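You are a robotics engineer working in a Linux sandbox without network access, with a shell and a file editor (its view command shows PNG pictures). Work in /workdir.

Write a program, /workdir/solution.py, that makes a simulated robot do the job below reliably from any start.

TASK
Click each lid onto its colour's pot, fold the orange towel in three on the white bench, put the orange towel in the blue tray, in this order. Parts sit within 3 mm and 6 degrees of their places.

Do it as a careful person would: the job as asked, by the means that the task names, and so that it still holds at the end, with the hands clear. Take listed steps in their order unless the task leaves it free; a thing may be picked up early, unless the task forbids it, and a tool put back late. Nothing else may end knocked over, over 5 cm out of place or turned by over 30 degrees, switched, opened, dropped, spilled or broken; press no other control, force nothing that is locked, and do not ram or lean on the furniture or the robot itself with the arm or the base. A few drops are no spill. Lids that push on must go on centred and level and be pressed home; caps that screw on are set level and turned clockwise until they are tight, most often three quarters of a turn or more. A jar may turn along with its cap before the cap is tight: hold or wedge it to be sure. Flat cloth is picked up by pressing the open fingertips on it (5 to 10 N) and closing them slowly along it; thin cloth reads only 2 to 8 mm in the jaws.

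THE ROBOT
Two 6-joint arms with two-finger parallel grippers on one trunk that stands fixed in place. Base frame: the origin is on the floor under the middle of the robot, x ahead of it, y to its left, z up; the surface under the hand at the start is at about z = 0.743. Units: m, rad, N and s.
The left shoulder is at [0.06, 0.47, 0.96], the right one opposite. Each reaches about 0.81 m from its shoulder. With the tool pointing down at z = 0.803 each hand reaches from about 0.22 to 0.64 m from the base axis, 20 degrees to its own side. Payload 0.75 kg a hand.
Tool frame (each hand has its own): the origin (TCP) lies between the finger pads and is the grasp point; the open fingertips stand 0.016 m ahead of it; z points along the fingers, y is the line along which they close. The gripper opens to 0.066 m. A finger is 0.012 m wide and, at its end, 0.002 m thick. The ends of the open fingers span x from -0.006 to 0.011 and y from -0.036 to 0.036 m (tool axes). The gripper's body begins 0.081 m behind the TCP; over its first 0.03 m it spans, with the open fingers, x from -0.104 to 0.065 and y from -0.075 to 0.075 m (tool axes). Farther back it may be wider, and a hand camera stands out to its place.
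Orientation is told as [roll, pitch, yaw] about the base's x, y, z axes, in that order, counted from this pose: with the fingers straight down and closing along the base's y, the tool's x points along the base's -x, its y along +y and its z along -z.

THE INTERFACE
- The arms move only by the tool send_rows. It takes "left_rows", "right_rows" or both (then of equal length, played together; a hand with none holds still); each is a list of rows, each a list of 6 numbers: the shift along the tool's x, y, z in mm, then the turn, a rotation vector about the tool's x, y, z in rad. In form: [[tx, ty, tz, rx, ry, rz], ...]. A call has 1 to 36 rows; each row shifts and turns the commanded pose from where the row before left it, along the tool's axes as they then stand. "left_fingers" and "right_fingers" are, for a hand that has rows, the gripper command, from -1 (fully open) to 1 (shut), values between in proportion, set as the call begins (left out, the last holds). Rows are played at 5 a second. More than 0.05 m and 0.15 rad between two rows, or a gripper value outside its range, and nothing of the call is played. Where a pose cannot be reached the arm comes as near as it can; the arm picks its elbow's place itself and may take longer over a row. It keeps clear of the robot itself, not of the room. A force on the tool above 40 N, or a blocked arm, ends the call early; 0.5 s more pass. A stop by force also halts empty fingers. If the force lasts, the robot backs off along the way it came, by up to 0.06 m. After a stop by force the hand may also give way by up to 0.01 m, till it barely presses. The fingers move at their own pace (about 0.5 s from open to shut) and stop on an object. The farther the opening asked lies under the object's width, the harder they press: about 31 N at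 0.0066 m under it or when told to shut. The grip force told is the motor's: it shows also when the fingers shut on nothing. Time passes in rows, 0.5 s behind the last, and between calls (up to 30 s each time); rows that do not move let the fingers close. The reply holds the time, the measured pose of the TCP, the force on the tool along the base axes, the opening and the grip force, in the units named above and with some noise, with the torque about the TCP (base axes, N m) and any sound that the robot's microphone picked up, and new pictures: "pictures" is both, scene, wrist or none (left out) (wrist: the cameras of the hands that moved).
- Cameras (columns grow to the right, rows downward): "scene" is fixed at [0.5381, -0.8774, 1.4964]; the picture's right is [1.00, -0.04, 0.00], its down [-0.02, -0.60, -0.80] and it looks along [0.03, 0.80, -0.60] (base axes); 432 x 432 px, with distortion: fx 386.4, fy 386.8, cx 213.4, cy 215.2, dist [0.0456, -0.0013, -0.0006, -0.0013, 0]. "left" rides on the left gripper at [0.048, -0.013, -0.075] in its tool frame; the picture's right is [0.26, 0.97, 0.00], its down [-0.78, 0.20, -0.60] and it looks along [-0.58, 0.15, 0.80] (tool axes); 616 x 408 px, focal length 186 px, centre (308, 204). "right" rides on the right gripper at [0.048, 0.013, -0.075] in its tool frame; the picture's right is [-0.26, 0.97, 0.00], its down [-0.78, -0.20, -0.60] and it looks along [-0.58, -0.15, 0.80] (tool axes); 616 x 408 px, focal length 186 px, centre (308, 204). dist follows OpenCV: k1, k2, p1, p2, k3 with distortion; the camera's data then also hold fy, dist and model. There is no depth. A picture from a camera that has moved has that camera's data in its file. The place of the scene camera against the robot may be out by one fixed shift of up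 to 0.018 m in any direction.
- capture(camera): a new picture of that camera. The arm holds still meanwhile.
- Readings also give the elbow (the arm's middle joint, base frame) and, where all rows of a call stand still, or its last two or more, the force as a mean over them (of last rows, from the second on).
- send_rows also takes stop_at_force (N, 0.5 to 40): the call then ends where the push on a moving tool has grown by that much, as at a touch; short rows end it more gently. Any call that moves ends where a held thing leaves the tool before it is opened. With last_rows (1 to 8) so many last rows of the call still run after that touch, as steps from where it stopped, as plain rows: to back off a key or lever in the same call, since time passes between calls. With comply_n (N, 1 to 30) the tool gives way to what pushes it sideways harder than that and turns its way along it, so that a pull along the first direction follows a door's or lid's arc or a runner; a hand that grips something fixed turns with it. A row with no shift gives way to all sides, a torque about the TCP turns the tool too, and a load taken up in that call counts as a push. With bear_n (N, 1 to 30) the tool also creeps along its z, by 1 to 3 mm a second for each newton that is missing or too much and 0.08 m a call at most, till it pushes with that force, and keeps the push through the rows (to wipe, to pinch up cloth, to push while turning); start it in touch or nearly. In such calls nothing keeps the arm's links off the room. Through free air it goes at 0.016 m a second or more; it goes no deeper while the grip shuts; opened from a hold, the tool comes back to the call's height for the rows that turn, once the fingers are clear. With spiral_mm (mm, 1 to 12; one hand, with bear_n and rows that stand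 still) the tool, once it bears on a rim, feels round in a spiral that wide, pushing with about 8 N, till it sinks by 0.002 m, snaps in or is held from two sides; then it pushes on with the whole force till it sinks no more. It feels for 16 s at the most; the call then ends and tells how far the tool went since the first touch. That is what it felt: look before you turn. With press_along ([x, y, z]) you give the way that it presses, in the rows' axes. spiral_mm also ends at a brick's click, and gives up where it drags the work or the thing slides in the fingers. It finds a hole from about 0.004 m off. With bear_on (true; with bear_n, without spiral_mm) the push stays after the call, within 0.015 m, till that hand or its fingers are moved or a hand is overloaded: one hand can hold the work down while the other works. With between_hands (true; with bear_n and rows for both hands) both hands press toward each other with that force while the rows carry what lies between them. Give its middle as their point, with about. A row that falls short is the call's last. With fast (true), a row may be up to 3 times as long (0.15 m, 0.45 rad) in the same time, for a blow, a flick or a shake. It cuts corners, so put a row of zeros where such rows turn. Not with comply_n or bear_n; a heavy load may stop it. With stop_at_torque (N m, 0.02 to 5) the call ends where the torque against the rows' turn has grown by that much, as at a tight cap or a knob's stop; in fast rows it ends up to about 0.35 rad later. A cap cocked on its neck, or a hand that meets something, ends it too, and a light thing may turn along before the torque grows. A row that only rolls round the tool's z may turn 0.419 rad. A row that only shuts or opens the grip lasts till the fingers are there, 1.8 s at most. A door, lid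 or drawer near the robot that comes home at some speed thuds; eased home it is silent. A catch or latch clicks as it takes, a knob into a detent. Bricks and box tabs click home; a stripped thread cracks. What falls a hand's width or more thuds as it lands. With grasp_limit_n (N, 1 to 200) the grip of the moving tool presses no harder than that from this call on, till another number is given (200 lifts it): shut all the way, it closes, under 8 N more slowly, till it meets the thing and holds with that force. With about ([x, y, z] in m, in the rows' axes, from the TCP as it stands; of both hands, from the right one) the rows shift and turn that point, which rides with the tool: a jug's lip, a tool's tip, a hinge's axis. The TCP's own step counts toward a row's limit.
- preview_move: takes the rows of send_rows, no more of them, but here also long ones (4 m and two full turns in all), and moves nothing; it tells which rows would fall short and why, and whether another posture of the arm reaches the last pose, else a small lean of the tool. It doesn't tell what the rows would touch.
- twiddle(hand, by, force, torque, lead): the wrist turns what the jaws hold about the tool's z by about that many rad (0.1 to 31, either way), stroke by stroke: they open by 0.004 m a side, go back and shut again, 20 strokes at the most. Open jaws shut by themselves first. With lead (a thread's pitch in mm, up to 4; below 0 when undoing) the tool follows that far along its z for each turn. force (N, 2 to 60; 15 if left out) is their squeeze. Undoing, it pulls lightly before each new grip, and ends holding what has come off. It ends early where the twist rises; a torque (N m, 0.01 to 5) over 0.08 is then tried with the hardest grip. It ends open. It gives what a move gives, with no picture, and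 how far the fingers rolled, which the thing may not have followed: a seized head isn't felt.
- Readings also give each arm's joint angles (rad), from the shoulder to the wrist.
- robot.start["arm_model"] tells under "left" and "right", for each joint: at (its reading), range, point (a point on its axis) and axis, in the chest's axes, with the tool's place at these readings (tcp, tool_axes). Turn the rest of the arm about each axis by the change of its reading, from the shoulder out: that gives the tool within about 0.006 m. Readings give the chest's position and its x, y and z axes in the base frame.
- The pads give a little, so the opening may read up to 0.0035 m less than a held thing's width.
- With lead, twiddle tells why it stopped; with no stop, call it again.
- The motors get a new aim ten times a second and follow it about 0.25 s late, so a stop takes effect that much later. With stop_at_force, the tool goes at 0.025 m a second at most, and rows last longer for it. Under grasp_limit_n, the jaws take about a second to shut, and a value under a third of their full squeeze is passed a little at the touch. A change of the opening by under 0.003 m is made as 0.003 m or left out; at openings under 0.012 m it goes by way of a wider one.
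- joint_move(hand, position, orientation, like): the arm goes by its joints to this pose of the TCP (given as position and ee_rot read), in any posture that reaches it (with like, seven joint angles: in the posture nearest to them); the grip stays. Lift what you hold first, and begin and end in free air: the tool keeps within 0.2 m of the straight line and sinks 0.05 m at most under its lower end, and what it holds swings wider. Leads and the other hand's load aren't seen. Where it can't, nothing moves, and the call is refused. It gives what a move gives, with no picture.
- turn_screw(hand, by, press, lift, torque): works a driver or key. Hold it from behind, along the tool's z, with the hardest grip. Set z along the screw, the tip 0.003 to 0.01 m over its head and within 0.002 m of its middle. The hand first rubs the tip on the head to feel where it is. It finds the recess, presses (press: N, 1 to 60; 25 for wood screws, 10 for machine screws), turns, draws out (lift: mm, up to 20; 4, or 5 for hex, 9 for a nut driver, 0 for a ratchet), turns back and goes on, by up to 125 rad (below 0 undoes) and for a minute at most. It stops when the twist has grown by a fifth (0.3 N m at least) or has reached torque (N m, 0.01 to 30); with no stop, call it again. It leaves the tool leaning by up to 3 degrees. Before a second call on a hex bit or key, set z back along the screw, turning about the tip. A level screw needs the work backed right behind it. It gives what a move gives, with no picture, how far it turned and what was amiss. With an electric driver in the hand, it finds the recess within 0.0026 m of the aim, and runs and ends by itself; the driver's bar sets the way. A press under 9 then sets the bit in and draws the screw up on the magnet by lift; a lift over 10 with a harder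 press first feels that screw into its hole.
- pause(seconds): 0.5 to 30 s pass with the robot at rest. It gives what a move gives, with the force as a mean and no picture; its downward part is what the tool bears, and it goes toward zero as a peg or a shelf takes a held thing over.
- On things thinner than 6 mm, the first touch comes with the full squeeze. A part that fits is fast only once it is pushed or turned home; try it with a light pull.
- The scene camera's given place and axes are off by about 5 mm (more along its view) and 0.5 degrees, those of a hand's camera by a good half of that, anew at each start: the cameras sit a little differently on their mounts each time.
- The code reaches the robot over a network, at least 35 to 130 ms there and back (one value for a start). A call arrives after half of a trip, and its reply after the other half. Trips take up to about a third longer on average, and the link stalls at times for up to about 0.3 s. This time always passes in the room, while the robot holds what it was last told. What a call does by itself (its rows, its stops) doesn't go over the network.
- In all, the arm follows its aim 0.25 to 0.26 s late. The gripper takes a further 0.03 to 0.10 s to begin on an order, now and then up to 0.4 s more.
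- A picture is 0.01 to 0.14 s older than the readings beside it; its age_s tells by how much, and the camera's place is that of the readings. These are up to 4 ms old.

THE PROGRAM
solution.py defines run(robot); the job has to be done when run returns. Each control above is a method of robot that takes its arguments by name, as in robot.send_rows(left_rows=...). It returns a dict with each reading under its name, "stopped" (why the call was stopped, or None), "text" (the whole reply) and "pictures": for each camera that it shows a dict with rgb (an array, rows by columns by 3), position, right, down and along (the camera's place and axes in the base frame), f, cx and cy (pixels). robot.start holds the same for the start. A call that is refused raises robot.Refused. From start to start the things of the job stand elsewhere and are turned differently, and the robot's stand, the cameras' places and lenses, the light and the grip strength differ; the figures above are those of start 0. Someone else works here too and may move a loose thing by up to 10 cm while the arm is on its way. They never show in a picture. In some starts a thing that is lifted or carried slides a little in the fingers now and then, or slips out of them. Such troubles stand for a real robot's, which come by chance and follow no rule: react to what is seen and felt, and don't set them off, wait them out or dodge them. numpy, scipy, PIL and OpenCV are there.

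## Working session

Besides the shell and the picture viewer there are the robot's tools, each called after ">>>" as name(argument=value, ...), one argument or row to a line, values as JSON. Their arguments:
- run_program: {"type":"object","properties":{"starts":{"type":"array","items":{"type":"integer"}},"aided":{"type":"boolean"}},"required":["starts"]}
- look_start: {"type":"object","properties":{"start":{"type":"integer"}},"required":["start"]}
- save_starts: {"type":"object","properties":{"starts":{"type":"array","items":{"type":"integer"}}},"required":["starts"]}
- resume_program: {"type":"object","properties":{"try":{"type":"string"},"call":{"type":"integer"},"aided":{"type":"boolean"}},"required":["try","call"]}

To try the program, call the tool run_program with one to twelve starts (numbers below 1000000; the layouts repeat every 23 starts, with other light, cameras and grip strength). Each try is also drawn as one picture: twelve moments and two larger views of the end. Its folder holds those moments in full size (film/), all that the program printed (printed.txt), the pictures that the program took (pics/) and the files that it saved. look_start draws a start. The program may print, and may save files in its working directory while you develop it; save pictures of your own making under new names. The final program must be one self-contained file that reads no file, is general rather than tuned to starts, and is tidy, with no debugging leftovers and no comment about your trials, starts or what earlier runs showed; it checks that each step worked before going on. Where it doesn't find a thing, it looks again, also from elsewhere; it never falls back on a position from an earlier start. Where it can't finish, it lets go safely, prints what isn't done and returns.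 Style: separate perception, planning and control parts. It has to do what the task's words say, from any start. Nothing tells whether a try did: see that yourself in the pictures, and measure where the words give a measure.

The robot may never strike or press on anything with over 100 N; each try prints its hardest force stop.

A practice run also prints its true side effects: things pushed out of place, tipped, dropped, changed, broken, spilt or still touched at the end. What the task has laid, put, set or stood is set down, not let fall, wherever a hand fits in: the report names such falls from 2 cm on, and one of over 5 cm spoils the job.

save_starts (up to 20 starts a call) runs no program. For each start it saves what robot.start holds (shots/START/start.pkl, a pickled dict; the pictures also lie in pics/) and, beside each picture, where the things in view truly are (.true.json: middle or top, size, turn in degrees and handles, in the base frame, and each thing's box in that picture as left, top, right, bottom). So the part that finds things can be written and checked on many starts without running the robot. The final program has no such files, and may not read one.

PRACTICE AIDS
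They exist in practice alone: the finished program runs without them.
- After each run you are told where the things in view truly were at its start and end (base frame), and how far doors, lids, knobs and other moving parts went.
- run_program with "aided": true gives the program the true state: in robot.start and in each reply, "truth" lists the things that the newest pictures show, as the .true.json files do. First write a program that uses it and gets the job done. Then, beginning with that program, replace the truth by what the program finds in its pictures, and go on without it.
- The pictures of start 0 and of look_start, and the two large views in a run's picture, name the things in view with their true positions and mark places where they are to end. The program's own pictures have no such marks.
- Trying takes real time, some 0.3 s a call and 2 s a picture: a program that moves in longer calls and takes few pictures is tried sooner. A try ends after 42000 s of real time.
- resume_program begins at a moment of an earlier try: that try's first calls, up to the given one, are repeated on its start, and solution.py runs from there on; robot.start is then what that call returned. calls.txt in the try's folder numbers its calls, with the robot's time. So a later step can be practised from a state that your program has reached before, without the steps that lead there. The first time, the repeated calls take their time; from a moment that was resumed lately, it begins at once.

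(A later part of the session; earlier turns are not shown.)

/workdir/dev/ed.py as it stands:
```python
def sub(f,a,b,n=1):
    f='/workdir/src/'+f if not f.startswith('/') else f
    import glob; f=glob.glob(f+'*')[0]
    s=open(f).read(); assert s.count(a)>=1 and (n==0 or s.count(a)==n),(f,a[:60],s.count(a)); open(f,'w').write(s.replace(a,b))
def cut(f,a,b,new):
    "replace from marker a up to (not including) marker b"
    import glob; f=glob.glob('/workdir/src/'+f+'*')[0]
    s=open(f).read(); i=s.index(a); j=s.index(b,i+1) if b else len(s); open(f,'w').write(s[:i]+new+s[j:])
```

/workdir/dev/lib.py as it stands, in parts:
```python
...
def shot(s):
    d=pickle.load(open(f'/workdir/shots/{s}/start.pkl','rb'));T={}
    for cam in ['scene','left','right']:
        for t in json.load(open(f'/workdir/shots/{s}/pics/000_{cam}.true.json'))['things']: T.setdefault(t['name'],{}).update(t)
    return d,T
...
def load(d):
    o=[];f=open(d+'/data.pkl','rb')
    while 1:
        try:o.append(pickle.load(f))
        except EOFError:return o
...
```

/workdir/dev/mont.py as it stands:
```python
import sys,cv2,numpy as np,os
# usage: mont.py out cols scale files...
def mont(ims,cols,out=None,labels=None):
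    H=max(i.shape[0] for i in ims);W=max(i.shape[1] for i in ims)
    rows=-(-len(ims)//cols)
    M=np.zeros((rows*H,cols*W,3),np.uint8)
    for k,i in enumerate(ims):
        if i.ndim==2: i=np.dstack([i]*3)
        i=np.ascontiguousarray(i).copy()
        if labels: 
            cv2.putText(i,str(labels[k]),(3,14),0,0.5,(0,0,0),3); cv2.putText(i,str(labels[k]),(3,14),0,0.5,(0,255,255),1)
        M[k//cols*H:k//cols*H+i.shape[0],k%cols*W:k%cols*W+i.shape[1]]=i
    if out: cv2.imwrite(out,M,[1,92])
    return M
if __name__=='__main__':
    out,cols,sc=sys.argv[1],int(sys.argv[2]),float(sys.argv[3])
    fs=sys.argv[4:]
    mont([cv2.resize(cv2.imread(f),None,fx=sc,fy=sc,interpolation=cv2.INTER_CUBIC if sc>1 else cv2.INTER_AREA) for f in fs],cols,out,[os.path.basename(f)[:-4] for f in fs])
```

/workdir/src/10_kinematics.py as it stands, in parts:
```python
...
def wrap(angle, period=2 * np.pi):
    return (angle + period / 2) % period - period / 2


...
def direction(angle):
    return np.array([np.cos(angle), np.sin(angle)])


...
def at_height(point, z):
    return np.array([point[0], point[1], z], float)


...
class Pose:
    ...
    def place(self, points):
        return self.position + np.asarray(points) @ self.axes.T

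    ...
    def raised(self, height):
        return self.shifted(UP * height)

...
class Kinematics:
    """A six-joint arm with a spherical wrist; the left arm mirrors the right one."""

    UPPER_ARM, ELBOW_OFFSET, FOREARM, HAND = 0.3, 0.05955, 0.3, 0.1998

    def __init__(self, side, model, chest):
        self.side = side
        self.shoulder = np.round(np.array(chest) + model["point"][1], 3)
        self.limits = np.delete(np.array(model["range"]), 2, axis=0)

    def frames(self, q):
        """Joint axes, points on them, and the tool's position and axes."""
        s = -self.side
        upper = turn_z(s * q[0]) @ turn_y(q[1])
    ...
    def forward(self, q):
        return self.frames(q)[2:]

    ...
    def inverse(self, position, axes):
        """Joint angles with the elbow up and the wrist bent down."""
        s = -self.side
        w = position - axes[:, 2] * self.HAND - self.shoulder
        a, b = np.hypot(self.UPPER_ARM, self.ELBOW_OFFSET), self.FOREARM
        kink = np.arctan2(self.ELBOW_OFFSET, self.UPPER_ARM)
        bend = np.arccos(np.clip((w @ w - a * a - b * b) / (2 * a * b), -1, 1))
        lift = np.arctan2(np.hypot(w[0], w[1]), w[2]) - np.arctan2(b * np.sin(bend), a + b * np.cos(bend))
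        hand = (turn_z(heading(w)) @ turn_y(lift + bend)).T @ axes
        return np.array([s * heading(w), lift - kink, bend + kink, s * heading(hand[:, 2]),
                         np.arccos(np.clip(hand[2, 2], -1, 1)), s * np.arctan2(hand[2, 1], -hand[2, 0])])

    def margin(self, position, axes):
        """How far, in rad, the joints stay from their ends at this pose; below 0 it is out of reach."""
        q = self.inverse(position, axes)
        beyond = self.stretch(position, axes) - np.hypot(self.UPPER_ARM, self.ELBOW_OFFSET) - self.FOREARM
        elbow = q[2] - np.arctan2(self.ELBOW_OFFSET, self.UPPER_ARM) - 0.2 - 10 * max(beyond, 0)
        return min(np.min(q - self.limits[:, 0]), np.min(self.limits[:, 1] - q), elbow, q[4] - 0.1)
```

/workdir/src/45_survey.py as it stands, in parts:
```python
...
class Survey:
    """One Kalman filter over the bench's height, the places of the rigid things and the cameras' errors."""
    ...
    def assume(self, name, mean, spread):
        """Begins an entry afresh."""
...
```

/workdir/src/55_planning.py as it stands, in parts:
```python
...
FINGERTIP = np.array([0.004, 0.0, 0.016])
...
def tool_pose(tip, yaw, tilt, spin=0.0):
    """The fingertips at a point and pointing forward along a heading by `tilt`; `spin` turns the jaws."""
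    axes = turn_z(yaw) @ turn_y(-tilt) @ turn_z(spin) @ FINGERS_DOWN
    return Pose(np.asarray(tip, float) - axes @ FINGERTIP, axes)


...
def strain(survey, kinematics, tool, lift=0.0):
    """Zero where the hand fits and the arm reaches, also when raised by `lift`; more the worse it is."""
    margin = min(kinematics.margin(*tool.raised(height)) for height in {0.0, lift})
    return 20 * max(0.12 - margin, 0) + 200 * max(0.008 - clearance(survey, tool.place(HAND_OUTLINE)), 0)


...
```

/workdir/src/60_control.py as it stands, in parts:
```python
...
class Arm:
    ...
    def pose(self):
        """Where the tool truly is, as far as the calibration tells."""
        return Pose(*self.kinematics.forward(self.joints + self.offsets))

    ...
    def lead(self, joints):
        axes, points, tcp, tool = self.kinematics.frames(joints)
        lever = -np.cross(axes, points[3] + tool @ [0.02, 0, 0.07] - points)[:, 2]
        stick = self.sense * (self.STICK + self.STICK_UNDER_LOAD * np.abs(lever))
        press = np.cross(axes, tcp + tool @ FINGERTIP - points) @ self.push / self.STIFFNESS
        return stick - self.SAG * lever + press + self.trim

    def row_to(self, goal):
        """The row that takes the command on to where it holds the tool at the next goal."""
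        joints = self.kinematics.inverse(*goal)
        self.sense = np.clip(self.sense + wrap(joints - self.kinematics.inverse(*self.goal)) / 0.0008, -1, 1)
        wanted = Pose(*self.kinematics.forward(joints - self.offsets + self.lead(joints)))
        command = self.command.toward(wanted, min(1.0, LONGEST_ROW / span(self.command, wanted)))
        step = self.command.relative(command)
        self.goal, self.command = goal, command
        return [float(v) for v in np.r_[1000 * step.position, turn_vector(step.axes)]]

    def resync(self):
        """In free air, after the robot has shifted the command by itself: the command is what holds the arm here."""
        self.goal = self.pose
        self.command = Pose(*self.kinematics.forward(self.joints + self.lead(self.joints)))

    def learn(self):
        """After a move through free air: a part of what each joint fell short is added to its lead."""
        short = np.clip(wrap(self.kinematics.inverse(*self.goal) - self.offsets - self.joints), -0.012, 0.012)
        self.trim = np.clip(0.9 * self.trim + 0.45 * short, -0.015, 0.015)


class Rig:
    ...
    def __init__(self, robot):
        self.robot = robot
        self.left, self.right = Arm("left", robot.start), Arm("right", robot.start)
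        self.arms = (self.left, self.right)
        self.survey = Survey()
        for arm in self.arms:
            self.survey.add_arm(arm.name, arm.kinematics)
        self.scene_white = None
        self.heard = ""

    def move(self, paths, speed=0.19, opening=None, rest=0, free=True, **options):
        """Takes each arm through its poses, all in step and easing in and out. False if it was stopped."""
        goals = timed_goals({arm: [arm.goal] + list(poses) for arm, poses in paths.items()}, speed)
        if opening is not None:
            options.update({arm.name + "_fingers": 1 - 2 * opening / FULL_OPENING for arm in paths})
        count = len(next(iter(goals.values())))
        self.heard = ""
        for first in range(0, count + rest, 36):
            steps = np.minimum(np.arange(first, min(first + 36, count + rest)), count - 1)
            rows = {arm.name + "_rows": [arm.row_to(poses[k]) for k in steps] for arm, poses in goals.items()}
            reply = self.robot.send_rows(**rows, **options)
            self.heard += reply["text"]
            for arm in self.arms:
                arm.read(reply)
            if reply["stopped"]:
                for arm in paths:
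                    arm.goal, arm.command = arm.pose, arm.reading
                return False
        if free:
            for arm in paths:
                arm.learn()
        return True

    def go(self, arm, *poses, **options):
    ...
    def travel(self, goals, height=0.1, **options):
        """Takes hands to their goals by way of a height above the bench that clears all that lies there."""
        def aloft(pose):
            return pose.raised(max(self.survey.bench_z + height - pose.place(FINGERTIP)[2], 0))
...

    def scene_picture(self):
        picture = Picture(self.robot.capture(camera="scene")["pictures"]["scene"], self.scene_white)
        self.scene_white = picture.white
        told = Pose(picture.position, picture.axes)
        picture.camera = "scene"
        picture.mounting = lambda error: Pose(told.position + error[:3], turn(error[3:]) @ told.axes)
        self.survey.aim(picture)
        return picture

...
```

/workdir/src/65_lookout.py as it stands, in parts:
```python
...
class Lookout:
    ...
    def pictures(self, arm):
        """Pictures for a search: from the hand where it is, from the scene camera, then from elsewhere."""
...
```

View /workdir/view/a.jpg

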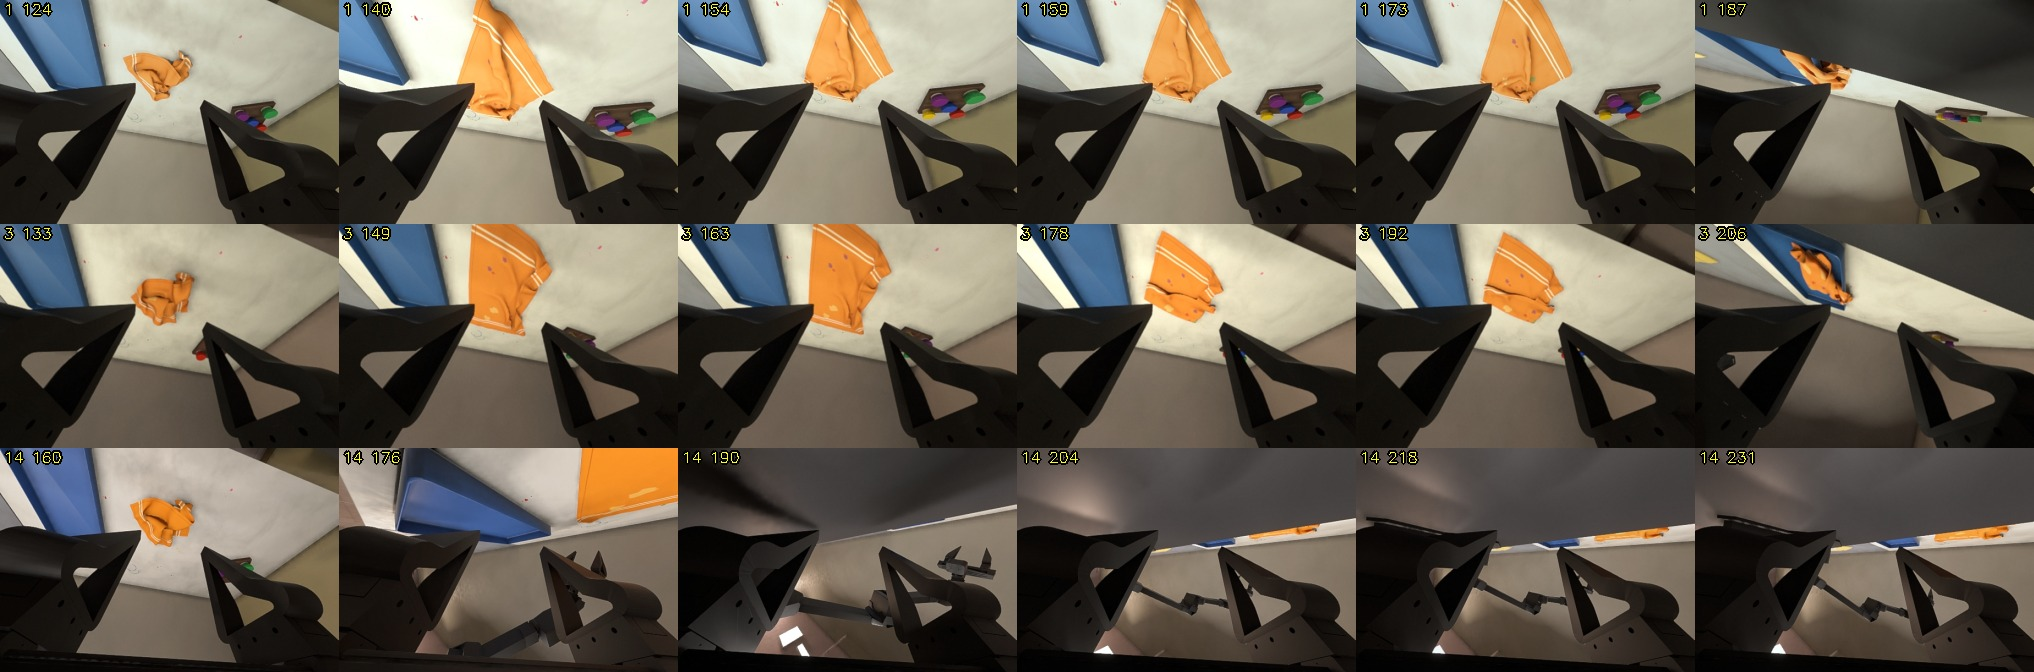

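```bash
cd /workdir && awk -F'[# ]' '$2>=158' runs/012_start14/log.txt | cut -c1-260 | head -60; echo; awk -F'[# ]' '$2<158' runs/012_start14/log.txt | cut -c1-200; echo; cut -c1-200 runs/012_start4/log.txt
```

```text
#160 195s SEE heap 0.28 0.061 [[0.365, 0.039, 0.003], [0.481, 0.131, 0.003], [0.535, 0.06, 0.003], [0.418, -0.109, 0.003]] [0.157, 0.148, 0.089, 0.206]
#160 195s cost 6.077849810161274
#162 203s     r z 3.3 F [-7. -7. 13.] op 0.0351 l z 5.3 F [-4.  3. 15.] op 0.0354
#163 204s     r z 3.5 F [5. 5. 6.] op 0.0351 l z 5.4 F [ 8. -7.  7.] op 0.0345
#164 210s     r z 3.3 F [4. 4. 5.] op 0.0026 l z 4.4 F [ 1. -2.  9.] op 0.0020
#165 211s < pinch True
#167 220s < carry True
#173 225s TEXT right hand out of reach, approached as far as the arm can: row 2 (row 2: joint 6 at its end (1 is at the shoulder); short by 0.015 m and 0.087 rad)
#176 229s SEE lay0 0.78 0.035 [[0.286, -0.082, 0.012], [0.385, 0.16, 0.004], [0.684, 0.144, 0.004], [0.654, -0.131, 0.004]] [0.371, 0.262, 0.299, 0.277]
#176 229s cost 0.6671135141848245
#177 230s TEXT right hand out of reach, approached as far as the arm can: row 1 (row 1: joint 6 at its end (1 is at the shoulder); short by 0.007 m and 0.035 rad)
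#178 231s     r z 106.6 F [-14.  -8.   0.] op 0.0345 l z 95.9 F [-3.  9.  2.] op 0.0351
#179 233s     r z 179.9 F [12.  6. -2.] op 0.0345 l z 140.4 F [ 2. -8. -4.] op 0.0351
#180 234s     r z 179.9 F [10.  5. -2.] op 0.0000 l z 139.5 F [ 1. -6. -4.] op 0.0000
#181 236s < pinch False
#185 238s TEXT right hand out of reach, approached as far as the arm can: row 1 (row 1: joint 6 at its end (1 is at the shoulder); short by 0.02 m and 0.035 rad)
#187 239s TEXT right hand out of reach, approached as far as the arm can: row 3 (row 3: joint 2 at its end (1 is at the shoulder); short by 0.015 m and 0.07 rad)
#189 242s TEXT left hand out of reach, approached as far as the arm can: row 8 (row 8: joint 2 at its end (1 is at the shoulder); short by 0.009 m and 0.0 rad)
#190 242s SEE lay1 0.78 0.035 [[0.286, -0.082, 0.012], [0.385, 0.16, 0.004], [0.684, 0.144, 0.004], [0.654, -0.131, 0.004]] [0.371, 0.262, 0.299, 0.277]
#190 242s cost 0.6118211881049626
#191 243s TEXT left hand out of reach, approached as far as the arm can: row 3 (row 3: joint 2 at its end (1 is at the shoulder); short by 0.028 m and 0.052 rad)
#192 244s     r z 90.5 F [-14.  -6.   2.] op 0.0351 l z 111.0 F [-2. -6.  4.] op 0.0348
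#193 246s TEXT right hand out of reach, approached as far as the arm can: row 4 (row 4: joint 6 at its end (1 is at the shoulder); short by 0.012 m and 0.017 rad)
#193 246s     r z 113.3 F [10.  4. -4.] op 0.0351 l z 178.8 F [-1. -0. -3.] op 0.0351
#194 247s     r z 112.8 F [ 4.  2. -4.] op 0.0000 l z 179.0 F [-1. -7. -3.] op 0.0000
#195 249s < pinch False
#199 251s TEXT right hand out of reach, approached as far as the arm can: row 2 (row 2: joint 6 at its end (1 is at the shoulder); short by 0.024 m and 0.017 rad)
#201 253s TEXT right hand out of reach, approached as far as the arm can: row 6 (row 6: the arm is stretched; short by 0.032 m and 0.07 rad)
#203 255s TEXT left hand out of reach, approached as far as the arm can: row 4 (row 4: the arm would meet the robot's body; short by 0.032 m and 0.017 rad)
#204 255s SEE fold0 0.78 0.035 [[0.286, -0.082, 0.012], [0.385, 0.16, 0.004], [0.684, 0.144, 0.004], [0.654, -0.131, 0.004]] [0.371, 0.262, 0.299, 0.277]
#204 255s cost 0.30375410686749416
#205 256s TEXT right hand out of reach, approached as far as the arm can: row 3 (row 3: joint 6 at its end (1 is at the shoulder); short by 0.012 m and 0.07 rad)
#206 257s     r z 223.9 F [2. 1. 2.] op 0.0351 l z 140.4 F [3. 9. 1.] op 0.0351
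#207 258s TEXT left hand out of reach, approached as far as the arm can: row 3 (row 3: the arm would meet the robot's body; short by 0.006 m and 0.0 rad)
#207 258s TEXT right hand out of reach, approached as far as the arm can: row 3 (row 3: joint 6 at its end (1 is at the shoulder); short by 0.024 m and 0.017 rad)
#207 258s     r z 255.7 F [16.  5.  2.] op 0.0351 l z 161.3 F [ -4. -10.  -2.] op 0.0351
#208 260s     r z 255.7 F [16.  6.  2.] op 0.0000 l z 161.4 F [-4. -9. -3.] op 0.0000
#209 261s TEXT right hand out of reach, approached as far as the arm can: row 3 (row 3: the arm is stretched; short by 0.023 m and 0.0 rad)
#209 261s < pinch False
#213 263s TEXT right hand out of reach, approached as far as the arm can: row 1 (row 1: the arm is stretched; short by 0.008 m and 0.0 rad)
#215 264s TEXT right hand out of reach, approached as far as the arm can: row 1 (row 1: the arm is stretched; short by 0.011 m and 0.035 rad)
#217 265s TEXT left hand out of reach, approached as far as the arm can: row 3 (row 3: the arm would meet the robot's body; short by 0.031 m and 0.017 rad)
#218 265s SEE fold1 0.78 0.035 [[0.286, -0.082, 0.012], [0.385, 0.16, 0.004], [0.684, 0.144, 0.004], [0.654, -0.131, 0.004]] [0.371, 0.262, 0.299, 0.277]
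#218 265s cost 0.0992030950658391
#219 267s TEXT right hand out of reach, approached as far as the arm can: row 2 (row 2: joint 6 at its end (1 is at the shoulder); short by 0.011 m and 0.017 rad)
#220 268s     r z 195.2 F [-12.  -3.  -0.] op 0.0499
#221 269s TEXT right hand out of reach, approached as far as the arm can: row 4 (row 4: joint 6 at its end (1 is at the shoulder); short by 0.025 m and 0.017 rad)
#221 269s     r z 255.0 F [13.  4.  1.] op 0.0499
#222 270s     r z 254.3 F [13.  4.  2.] op 0.0000
#223 272s TEXT right hand out of reach, approached as far as the arm can: row 6 (row 6: the arm is stretched; short by 0.017 m and 0.0 rad)
#223 272s < pinch False
#228 277s TEXT right hand out of reach, approached as far as the arm can: row 3 (row 3: the arm is stretched; short by 0.024 m and 0.0 rad)
#230 278s TEXT left hand out of reach, approached as far as the arm can: row 4 (row 4: the arm would meet the robot's body; short by 0.036 m and 0.017 rad)
#231 278s SEE tray 0.78 0.035 [[0.286, -0.082, 0.012], [0.385, 0.16, 0.004], [0.684, 0.144, 0.004], [0.654, -0.131, 0.004]] [0.371, 0.262, 0.299, 0.277]

#7 4s > find_block
#20 21s > hook red Pose[0.631 0.504 0.783] Pose[ 0.007 -0.     0.022]
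#26 30s < hook True
#33 37s TEXT heard: snap
#42 52s > hook yellow Pose[0.684 0.407 0.784] Pose[ 0.001 -0.     0.021]
#49 62s < hook True
#56 69s TEXT heard: snap
#65 82s > hook green Pose[0.535 0.452 0.782] Pose[0.003 0.    0.021]
#69 89s TEXT heard: snap
#71 92s < hook True
#89 113s > hook blue Pose[0.609 0.43  0.783] Pose[ 0.003 -0.     0.02 ]
#96 123s < hook True
#103 129s TEXT heard: snap
#112 141s > hook purple Pose[0.587 0.356 0.783] Pose[ 0.004 -0.     0.02 ]
#118 150s < hook True
#125 156s TEXT heard: snap

#7 4s > find_block
#18 22s > hook red Pose[0.786 0.447 0.793] Pose[-0.007 -0.     0.019]
#25 33s < hook True
#31 39s TEXT heard: snap
#40 52s > find_block
#48 61s > find_block
#53 68s > find_block
#61 77s > find_block
#64 81s > put_back yellow
#74 98s > find_block
```

```bash
cd /workdir && sed -n '150,158p;180,184p' runs/012_start3/calls.txt | cut -c1-330; sed -n '171,177p' runs/012_start14/calls.txt | cut -c1-400; ls runs/012_start3; cd dev; cat > t.py <<'E'
from lib import *
d,T=shot(3);print(T['orange towel']);print(T['blue tray'])
for s in range(23):
    d,T=shot(s);t=T['blue tray'];w=T['orange towel'];b=[v for k,v in T.items() if 'block' in k or 'stand' in k or 'board' in k or 'rack' in k]
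    print(s,np.array(t['centre']),t.get('turn'),np.array(w['centre']),[np.array(x['centre']) for x in b])
print(T.keys())
print(d['arm_model']['left']['range'])
E
python3 t.py; awk -F'[# ]' '$2>=124' ../runs/012_start1/log.txt | cut -c1-200
```

```text
150 211.5 s send_rows
151 212.7 s send_rows
152 213.8 s send_rows
153 219.6 s send_rows
154 221.3 s send_rows
155 221.4 s capture
156 221.5 s capture
157 222.5 s send_rows
158 224.3 s send_rows
180 267.4 s send_rows
181 268.9 s send_rows
182 274.8 s send_rows
183 276.2 s send_rows
184 276.4 s capture
171 223.8 s send_rows
172 223.9 s capture
173 224.9 s send_rows
174 224.9 s capture
175 228.6 s send_rows
176 228.7 s capture
177 230.1 s send_rows
calls.txt
data.pkl
film
film.png
log.txt
pics
printed.txt
solution.py
{'name': 'orange towel', 'centre': [0.475, 0.085, 0.768], 'corners': [[0.373, 0.135, 0.783], [0.499, -0.05, 0.751], [0.587, 0.062, 0.769], [0.558, 0.148, 0.763]], 'top_z': 0.801, 'own_corners': [[0.387, 0.092, 0.75], [0.488, 0.17, 0.785], [0.559, 0.129, 0.75], [0.499, -0.05, 0.751]], 'lies_open': 0.28, 'box': [329, 68, 463, 192]}
{'name': 'blue tray', 'top': [0.449, -0.314, 0.753], 'size': [0.21, 0.37, 0.035], 'yaw': -91.0, 'centre': [0.449, -0.314, 0.766], 'tilt': 0, 'foot_top_z': [0.749, 0.784], 'box': [69, 74, 281, 252]}
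0 [ 0.46  -0.215  0.76 ] None [0.41  0.078 0.764] [array([0.593, 0.523, 0.77 ])]
1 [ 0.494 -0.294  0.748] None [0.507 0.033 0.75 ] [array([0.583, 0.497, 0.757])]
2 [ 0.426 -0.339  0.761] None [ 0.487 -0.022  0.76 ] [array([0.54 , 0.273, 0.77 ])]
3 [ 0.449 -0.314  0.766] None [0.475 0.085 0.768] [array([0.644, 0.385, 0.776])]
4 [ 0.451 -0.331  0.759] None [ 0.525 -0.005  0.761] [array([0.74 , 0.383, 0.768])]
5 [ 0.407 -0.352  0.761] None [ 0.412 -0.048  0.763] [array([0.616, 0.425, 0.771])]
6 [ 0.442 -0.337  0.748] None [ 0.458 -0.009  0.747] [array([0.614, 0.322, 0.757])]
7 [ 0.441 -0.34   0.758] None [ 0.559 -0.036  0.762] [array([0.717, 0.225, 0.768])]
8 [ 0.447 -0.318  0.75 ] None [0.523 0.07  0.753] [array([0.637, 0.267, 0.76 ])]
9 [ 0.415 -0.381  0.756] None [ 0.491 -0.066  0.758] [array([0.591, 0.356, 0.765])]
10 [ 0.435 -0.326  0.758] None [ 0.462 -0.019  0.76 ] [array([0.61 , 0.273, 0.767])]
11 [ 0.412 -0.367  0.76 ] None [ 0.503 -0.055  0.762] [array([0.645, 0.419, 0.769])]
12 [ 0.513 -0.38   0.765] None [ 0.593 -0.079  0.769] [array([0.594, 0.399, 0.775])]
13 [ 0.436 -0.249  0.757] None [0.555 0.093 0.762] [array([0.612, 0.447, 0.766])]
14 [ 0.442 -0.313  0.748] None [0.448 0.033 0.749] [array([0.617, 0.424, 0.757])]
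15 [ 0.437 -0.29   0.752] None [0.471 0.035 0.754] [array([0.657, 0.445, 0.762])]
16 [ 0.453 -0.287  0.762] None [0.433 0.044 0.764] [array([0.665, 0.34 , 0.772])]
17 [ 0.431 -0.273  0.754] None [0.468 0.051 0.754] [array([0.634, 0.457, 0.763])]
18 [ 0.46  -0.304  0.763] None [0.569 0.026 0.765] [array([0.67 , 0.473, 0.773])]
19 [ 0.451 -0.265  0.767] None [0.536 0.088 0.769] [array([0.711, 0.432, 0.777])]
20 [ 0.444 -0.307  0.766] None [0.409 0.006 0.767] [array([0.645, 0.388, 0.776])]
21 [ 0.442 -0.36   0.765] None [0.484 0.031 0.766] [array([0.472, 0.354, 0.774])]
22 [ 0.44  -0.002  0.766] None [0.497 0.308 0.768] [array([0.526, 0.763, 0.775])]
dict_keys(['paint pot block', 'purple pot lid', 'green pot lid', 'yellow pot lid', 'red pot lid', 'blue pot lid', 'orange towel', 'white bench', 'blue tray'])
[[-3.05433, 3.05433], [-1.81514, 1.22173], [0.0, 0.0], [0.03491, 3.10669], [-3.05433, 3.05433], [-1.8326, 2.19911], [-3.05433, 3.05433]]
#124 157s SEE heap 0.25 0.077 [[0.406, 0.058, 0.002], [0.479, 0.111, 0.029], [0.579, 0.072, 0.002], [0.485, -0.117, 0.003]] [0.192, 0.094, 0.111, 0.211]
#124 157s cost 7.568424150226112
#126 162s     r z 2.9 F [-8. -8. 13.] op 0.0352 l z 4.5 F [-1.  0. 13.] op 0.0352
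#127 163s     r z 3.1 F [-2. -0.  5.] op 0.0350 l z 4.4 F [ 7. -5.  8.] op 0.0348
#128 169s     r z 3.0 F [-3. -2.  4.] op 0.0022 l z 4.3 F [-1.  0.  9.] op 0.0064
#129 170s < pinch True
#131 180s < carry True
#135 182s TEXT right hand out of reach, approached as far as the arm can: row 2 (row 2: joint 2 at its end (1 is at the shoulder); short by 0.022 m and 0.0 rad)
#140 190s SEE lay0 0.63 0.043 [[0.389, -0.048, 0.005], [0.534, 0.198, 0.002], [0.701, 0.102, 0.002], [0.708, -0.121, 0.002]] [0.327, 0.286, 0.193, 0.223]
#140 190s cost 0.7363888883007204
#141 195s STOPPED stopped in row 21 (right hand): the force on the tool passed its limit at 41 N (the readings are from after the stop); the commanded pose is now the measured one
#142 196s     r z 10.6 F [-8. -9.  2.] op 0.0350 l z 9.2 F [12. -8. -4.] op 0.0350
#143 197s     r z 11.7 F [ 8. 11. -4.] op 0.0350 l z 9.1 F [10. -6. -5.] op 0.0350
#144 198s     r z 12.1 F [ 7.  9. -4.] op 0.0000 l z 9.3 F [ 7. -4. -4.] op 0.0000
#145 199s < pinch False
#154 211s SEE lay1 0.64 0.043 [[0.384, -0.044, 0.002], [0.534, 0.199, 0.002], [0.701, 0.102, 0.002], [0.708, -0.121, 0.002]] [0.333, 0.286, 0.193, 0.223]
#154 211s cost inf
#159 218s SEE fold0 0.64 0.043 [[0.384, -0.044, 0.002], [0.534, 0.199, 0.002], [0.701, 0.102, 0.002], [0.708, -0.121, 0.002]] [0.333, 0.286, 0.193, 0.223]
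#159 218s cost 0.4824068013254385
#161 225s     r z 2.7 F [ -6. -10.  10.] op 0.0352 l z 1.7 F [ 1. -1.  6.] op 0.0350
#162 226s     r z 2.8 F [-1. -2.  2.] op 0.0350 l z 1.6 F [-1.  0.  8.] op 0.0352
#163 227s     r z 2.8 F [2. 2. 3.] op 0.0000 l z 1.6 F [ 3. -3. 10.] op 0.0018
#164 228s < pinch False
#173 240s SEE fold1 0.69 0.042 [[0.373, -0.033, 0.002], [0.531, 0.207, 0.002], [0.701, 0.102, 0.002], [0.71, -0.121, 0.002]] [0.348, 0.287, 0.2, 0.223]
#173 240s cost 0.3078094291746143
#175 245s     r z 5.7 F [-5. -5. 17.] op 0.0504
#176 246s     r z 5.6 F [8. 7. 9.] op 0.0497
#177 252s     r z 5.6 F [-0. -2. 11.] op 0.0033
#178 253s < pinch True
#179 260s < carry True
#187 272s SEE tray 0.39 0.051 [[0.406, -0.308, 0.006], [0.412, -0.15, 0.002], [0.66, -0.207, 0.002], [0.513, -0.224, 0.006]] [0.136, 0.158, 0.254, 0.148]
```

```bash
cd /workdir/dev && cat > pv.py <<'E'
# usage: pv.py run scale cols n1 n2 ...  (call numbers; prefix 'S:' switches start)
from lib import *
run,sc,cols=sys.argv[1],float(sys.argv[2]),int(sys.argv[3]);ims=[];lab=[]
for a in sys.argv[4:]:
    if a.endswith(':'): s=a[:-1];D={e['n']:e for e in load(f'../runs/{run}_start{s}') if e['kind']=='pic'};continue
    ims.append(cv2.resize(D[int(a)]['pic']['rgb'][...,::-1],None,fx=sc,fy=sc,interpolation=cv2.INTER_AREA));lab.append(f"{s} {a} {D[int(a)]['cam']}")
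mont(ims,cols,'../view/a.jpg',lab)
E
python3 pv.py 012 .7 4 3: 141 142 155 156 170 171 184 185 199 1: 132 133 180
```

```text
(no output)
```

View /workdir/view/a.jpg

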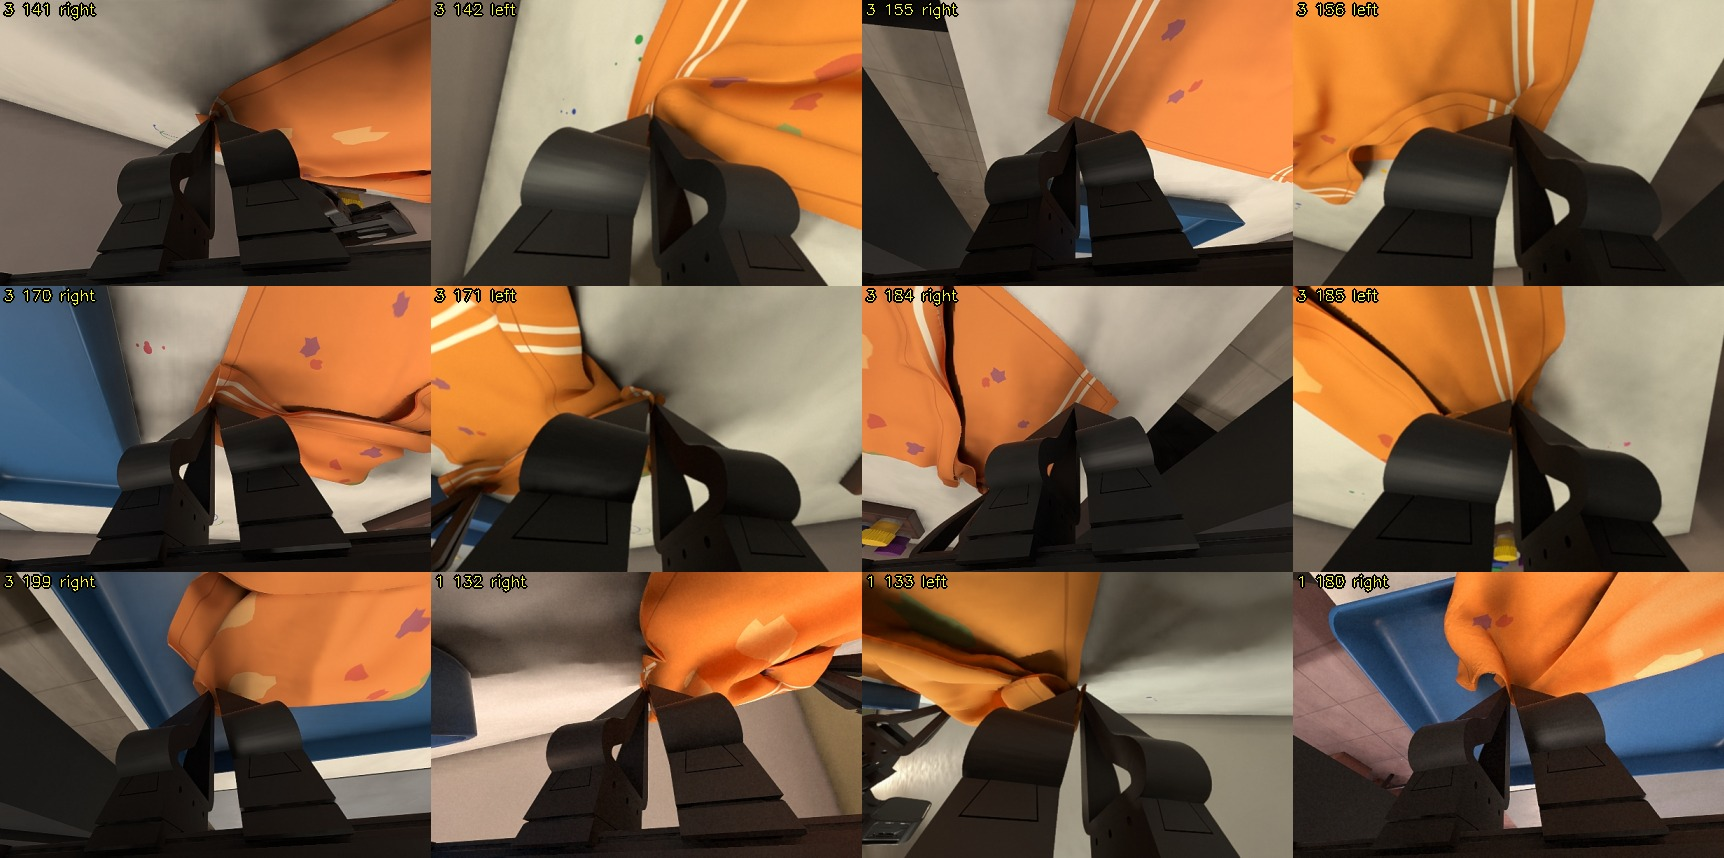

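```bash
cd /workdir/dev
cat > t.py <<'E'
from ed import *
sub('10_','''    def margin(self, position, axes):''','''    def within_reach(self, q):
        """The nearest joint angles that keep off the joints' ends and leave the elbow bent."""
        low = np.maximum(self.limits[:, 0] + 0.02, [-np.inf, -np.inf, self.KINK + 0.12, -np.inf, -np.inf, -np.inf])
        return np.clip(q, low, self.limits[:, 1] - 0.02)

    def margin(self, position, axes):''')
sub('10_','''0.3, 0.05955, 0.3, 0.1998
''','''0.3, 0.05955, 0.3, 0.1998
    KINK = np.arctan2(ELBOW_OFFSET, UPPER_ARM)
''')
sub('10_','''        kink = np.arctan2(self.ELBOW_OFFSET, self.UPPER_ARM)
''','')
sub('10_','lift - kink, bend + kink,','lift - self.KINK, bend + self.KINK,')
sub('10_','q[2] - np.arctan2(self.ELBOW_OFFSET, self.UPPER_ARM) - 0.2','q[2] - self.KINK - 0.2')
sub('60_','''self.kinematics.forward(joints - self.offsets + self.lead(joints)))
        command''','''self.kinematics.forward(self.kinematics.within_reach(joints - self.offsets + self.lead(joints))))
        command''')
sub('60_','''        short = np.clip(wrap(self.kinematics.inverse(*self.goal) - self.offsets - self.joints), -0.012, 0.012)
        self.trim = np.clip(0.9 * self.trim + 0.45 * short, -0.015, 0.015)
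''','''        short = wrap(self.kinematics.within_reach(self.kinematics.inverse(*self.goal) - self.offsets) - self.joints)
        if np.abs(short).max() > 0.04:
            self.resync()
        else:
            self.trim = np.clip(0.9 * self.trim + 0.45 * np.clip(short, -0.012, 0.012), -0.015, 0.015)
''')
sub('60_','''        self.heard = ""

    def move''','''        self.clicks = 0

    def move''')
sub('60_','''        self.heard = ""
        for first''','''        for first''')
sub('60_','''            self.heard += reply["text"]
''','''            self.clicks += reply["text"].count("snap")
''')
sub('60_','''                return False
        if free:''','''                return False
            if "out of reach" in reply["text"]:
                for arm in paths:
                    arm.resync()
                return False
        if free:''')
cut('60_','''        def aloft(pose):''','''    def scene_picture''','''        floor = self.survey.bench_z + height
        return self.move({arm: swing(arm.kinematics, arm.goal, goal, floor) for arm, goal in goals.items()}, **options)

''')
open('../src/55_planning.py','a').write('''def swing(kinematics, start, goal, floor):
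    """Poses that lead from one to another by even turns of the joints, with the fingertips above a floor."""
    def aloft(pose):
        return pose.raised(max(floor - pose.place(FINGERTIP)[2], 0))
    ends = [kinematics.within_reach(kinematics.inverse(*aloft(pose))) for pose in (start, goal)]
    return [aloft(Pose(*kinematics.forward(q))) for q in np.linspace(*ends, 7)] + [goal]


''')
E
python3 t.py; tail -c 300 ../src/55_planning.py | cat -A | tail -5; grep -n "heard" ../src/*.py; cat > t.py <<'E'
from lib import *
d,T=shot(3)
K=Kinematics(-1,d['arm_model']['right'],d['chest position'])
S=Survey();S.assume('bench',[.58,.07,0],[.01]*3)
print('r:',np.arange(.2,.84,.04))
for h in (0,.015,.05,.1,.2,.3,.4,.45,.5):
    row=[]
    for r in np.arange(.2,.84,.04):
        tip=at_height(K.shoulder[:2]+r*direction(.6),S.bench_z+h)
        ok=[t for t in range(-40,111,2) if strain(S,K,tool_pose(tip,.6,np.radians(t)))==0]
        row.append('%3d..%-3d'%(min(ok),max(ok)) if ok else '   --   ')
    print('%.3f'%h,' '.join(row))
E
python3 t.py
```

```text
        return pose.raised(max(floor - pose.place(FINGERTIP)[2], 0))$
    ends = [kinematics.within_reach(kinematics.inverse(*aloft(pose))) for pose in (start, goal)]$
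    return [aloft(Pose(*kinematics.forward(q))) for q in np.linspace(*ends, 7)] + [goal]$
$
$
../src/70_lids.py:137:        if "snap" not in self.rig.heard:
../src/70_lids.py:142:        if "snap" in self.rig.heard:
../src/70_lids.py:160:            if "snap" in self.rig.heard or np.linalg.norm(arm.force) > 35:
../src/70_lids.py:164:        if "snap" in self.rig.heard:
r: [0.2  0.24 0.28 0.32 0.36 0.4  0.44 0.48 0.52 0.56 0.6  0.64 0.68 0.72 0.76 0.8 ]
0.000 -40..2   -40..6   -40..8   -40..12  -40..14  -40..18  -34..20  -24..24  -14..26   -4..30    6..34   18..38   32..42     --       --       --   
0.015 -40..6   -40..8   -40..10  -40..14  -40..16  -40..18  -36..22  -26..24  -16..28   -4..32    6..34   16..38   30..44     --       --       --   
0.050 -40..14  -40..16  -40..16  -40..18  -40..20  -40..22  -38..26  -28..28  -18..30   -6..34    4..38   14..40   26..46   42..50     --       --   
0.100 -40..32  -40..28  -40..26  -40..26  -40..28  -40..30  -40..30  -30..34  -18..36   -6..38    4..42   16..44   26..48   38..52   56..58     --   
0.200 -40..56  -40..54  -40..48  -40..44  -40..44  -36..44  -30..44  -22..44  -10..46    0..48   12..50   22..52   32..56   42..60   56..64     --   
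0.300 -38..62  -36..74  -34..66  -30..62  -26..58  -20..58  -16..56   -8..56    2..56   12..58   22..60   32..62   42..64   52..68   64..72     --   
0.400 -10..62  -12..86  -10..80   -8..76   -6..72   -2..70    2..68   10..68   20..68   28..68   36..70   46..72   54..74   64..78   78..82     --   
0.450   2..62    0..92    0..86    2..82    4..78    8..76   12..74   22..74   30..74   38..74   46..76   54..78   62..80   74..84   88..88     --   
0.500  12..62   12..96   12..90   12..86   14..84   18..82   26..80   32..80   40..80   46..80   54..80   62..82   72..86   82..90     --       --   
```

```bash
cd /workdir/dev && python3 -c "
from lib import *
print([(e['cam'],e['n']) for e in load('../runs/012_start4') if e['kind']=='pic'])"; python3 pv.py 012 .7 4 4: $(python3 -c "
from lib import *
print(*[e['n'] for e in load('../runs/012_start4') if e['kind']=='pic' and e['cam']=='left' and 10<e['n']][:12])")
```

```text
[('scene', 1), ('right', 2), ('left', 3), ('right', 4), ('scene', 5), ('right', 7), ('left', 8), ('left', 10), ('left', 12), ('left', 18), ('left', 27), ('left', 34), ('left', 40), ('left', 41), ('left', 43), ('scene', 44), ('left', 46), ('left', 48), ('left', 49), ('left', 51), ('left', 53), ('left', 54), ('left', 56), ('scene', 57), ('left', 59), ('left', 61), ('left', 62), ('left', 64), ('left', 68), ('left', 74), ('left', 75), ('left', 77), ('scene', 78), ('left', 80), ('left', 82), ('left', 84), ('left', 86), ('left', 88), ('left', 90), ('left', 92), ('left', 94), ('scene', 95), ('left', 97)]
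```

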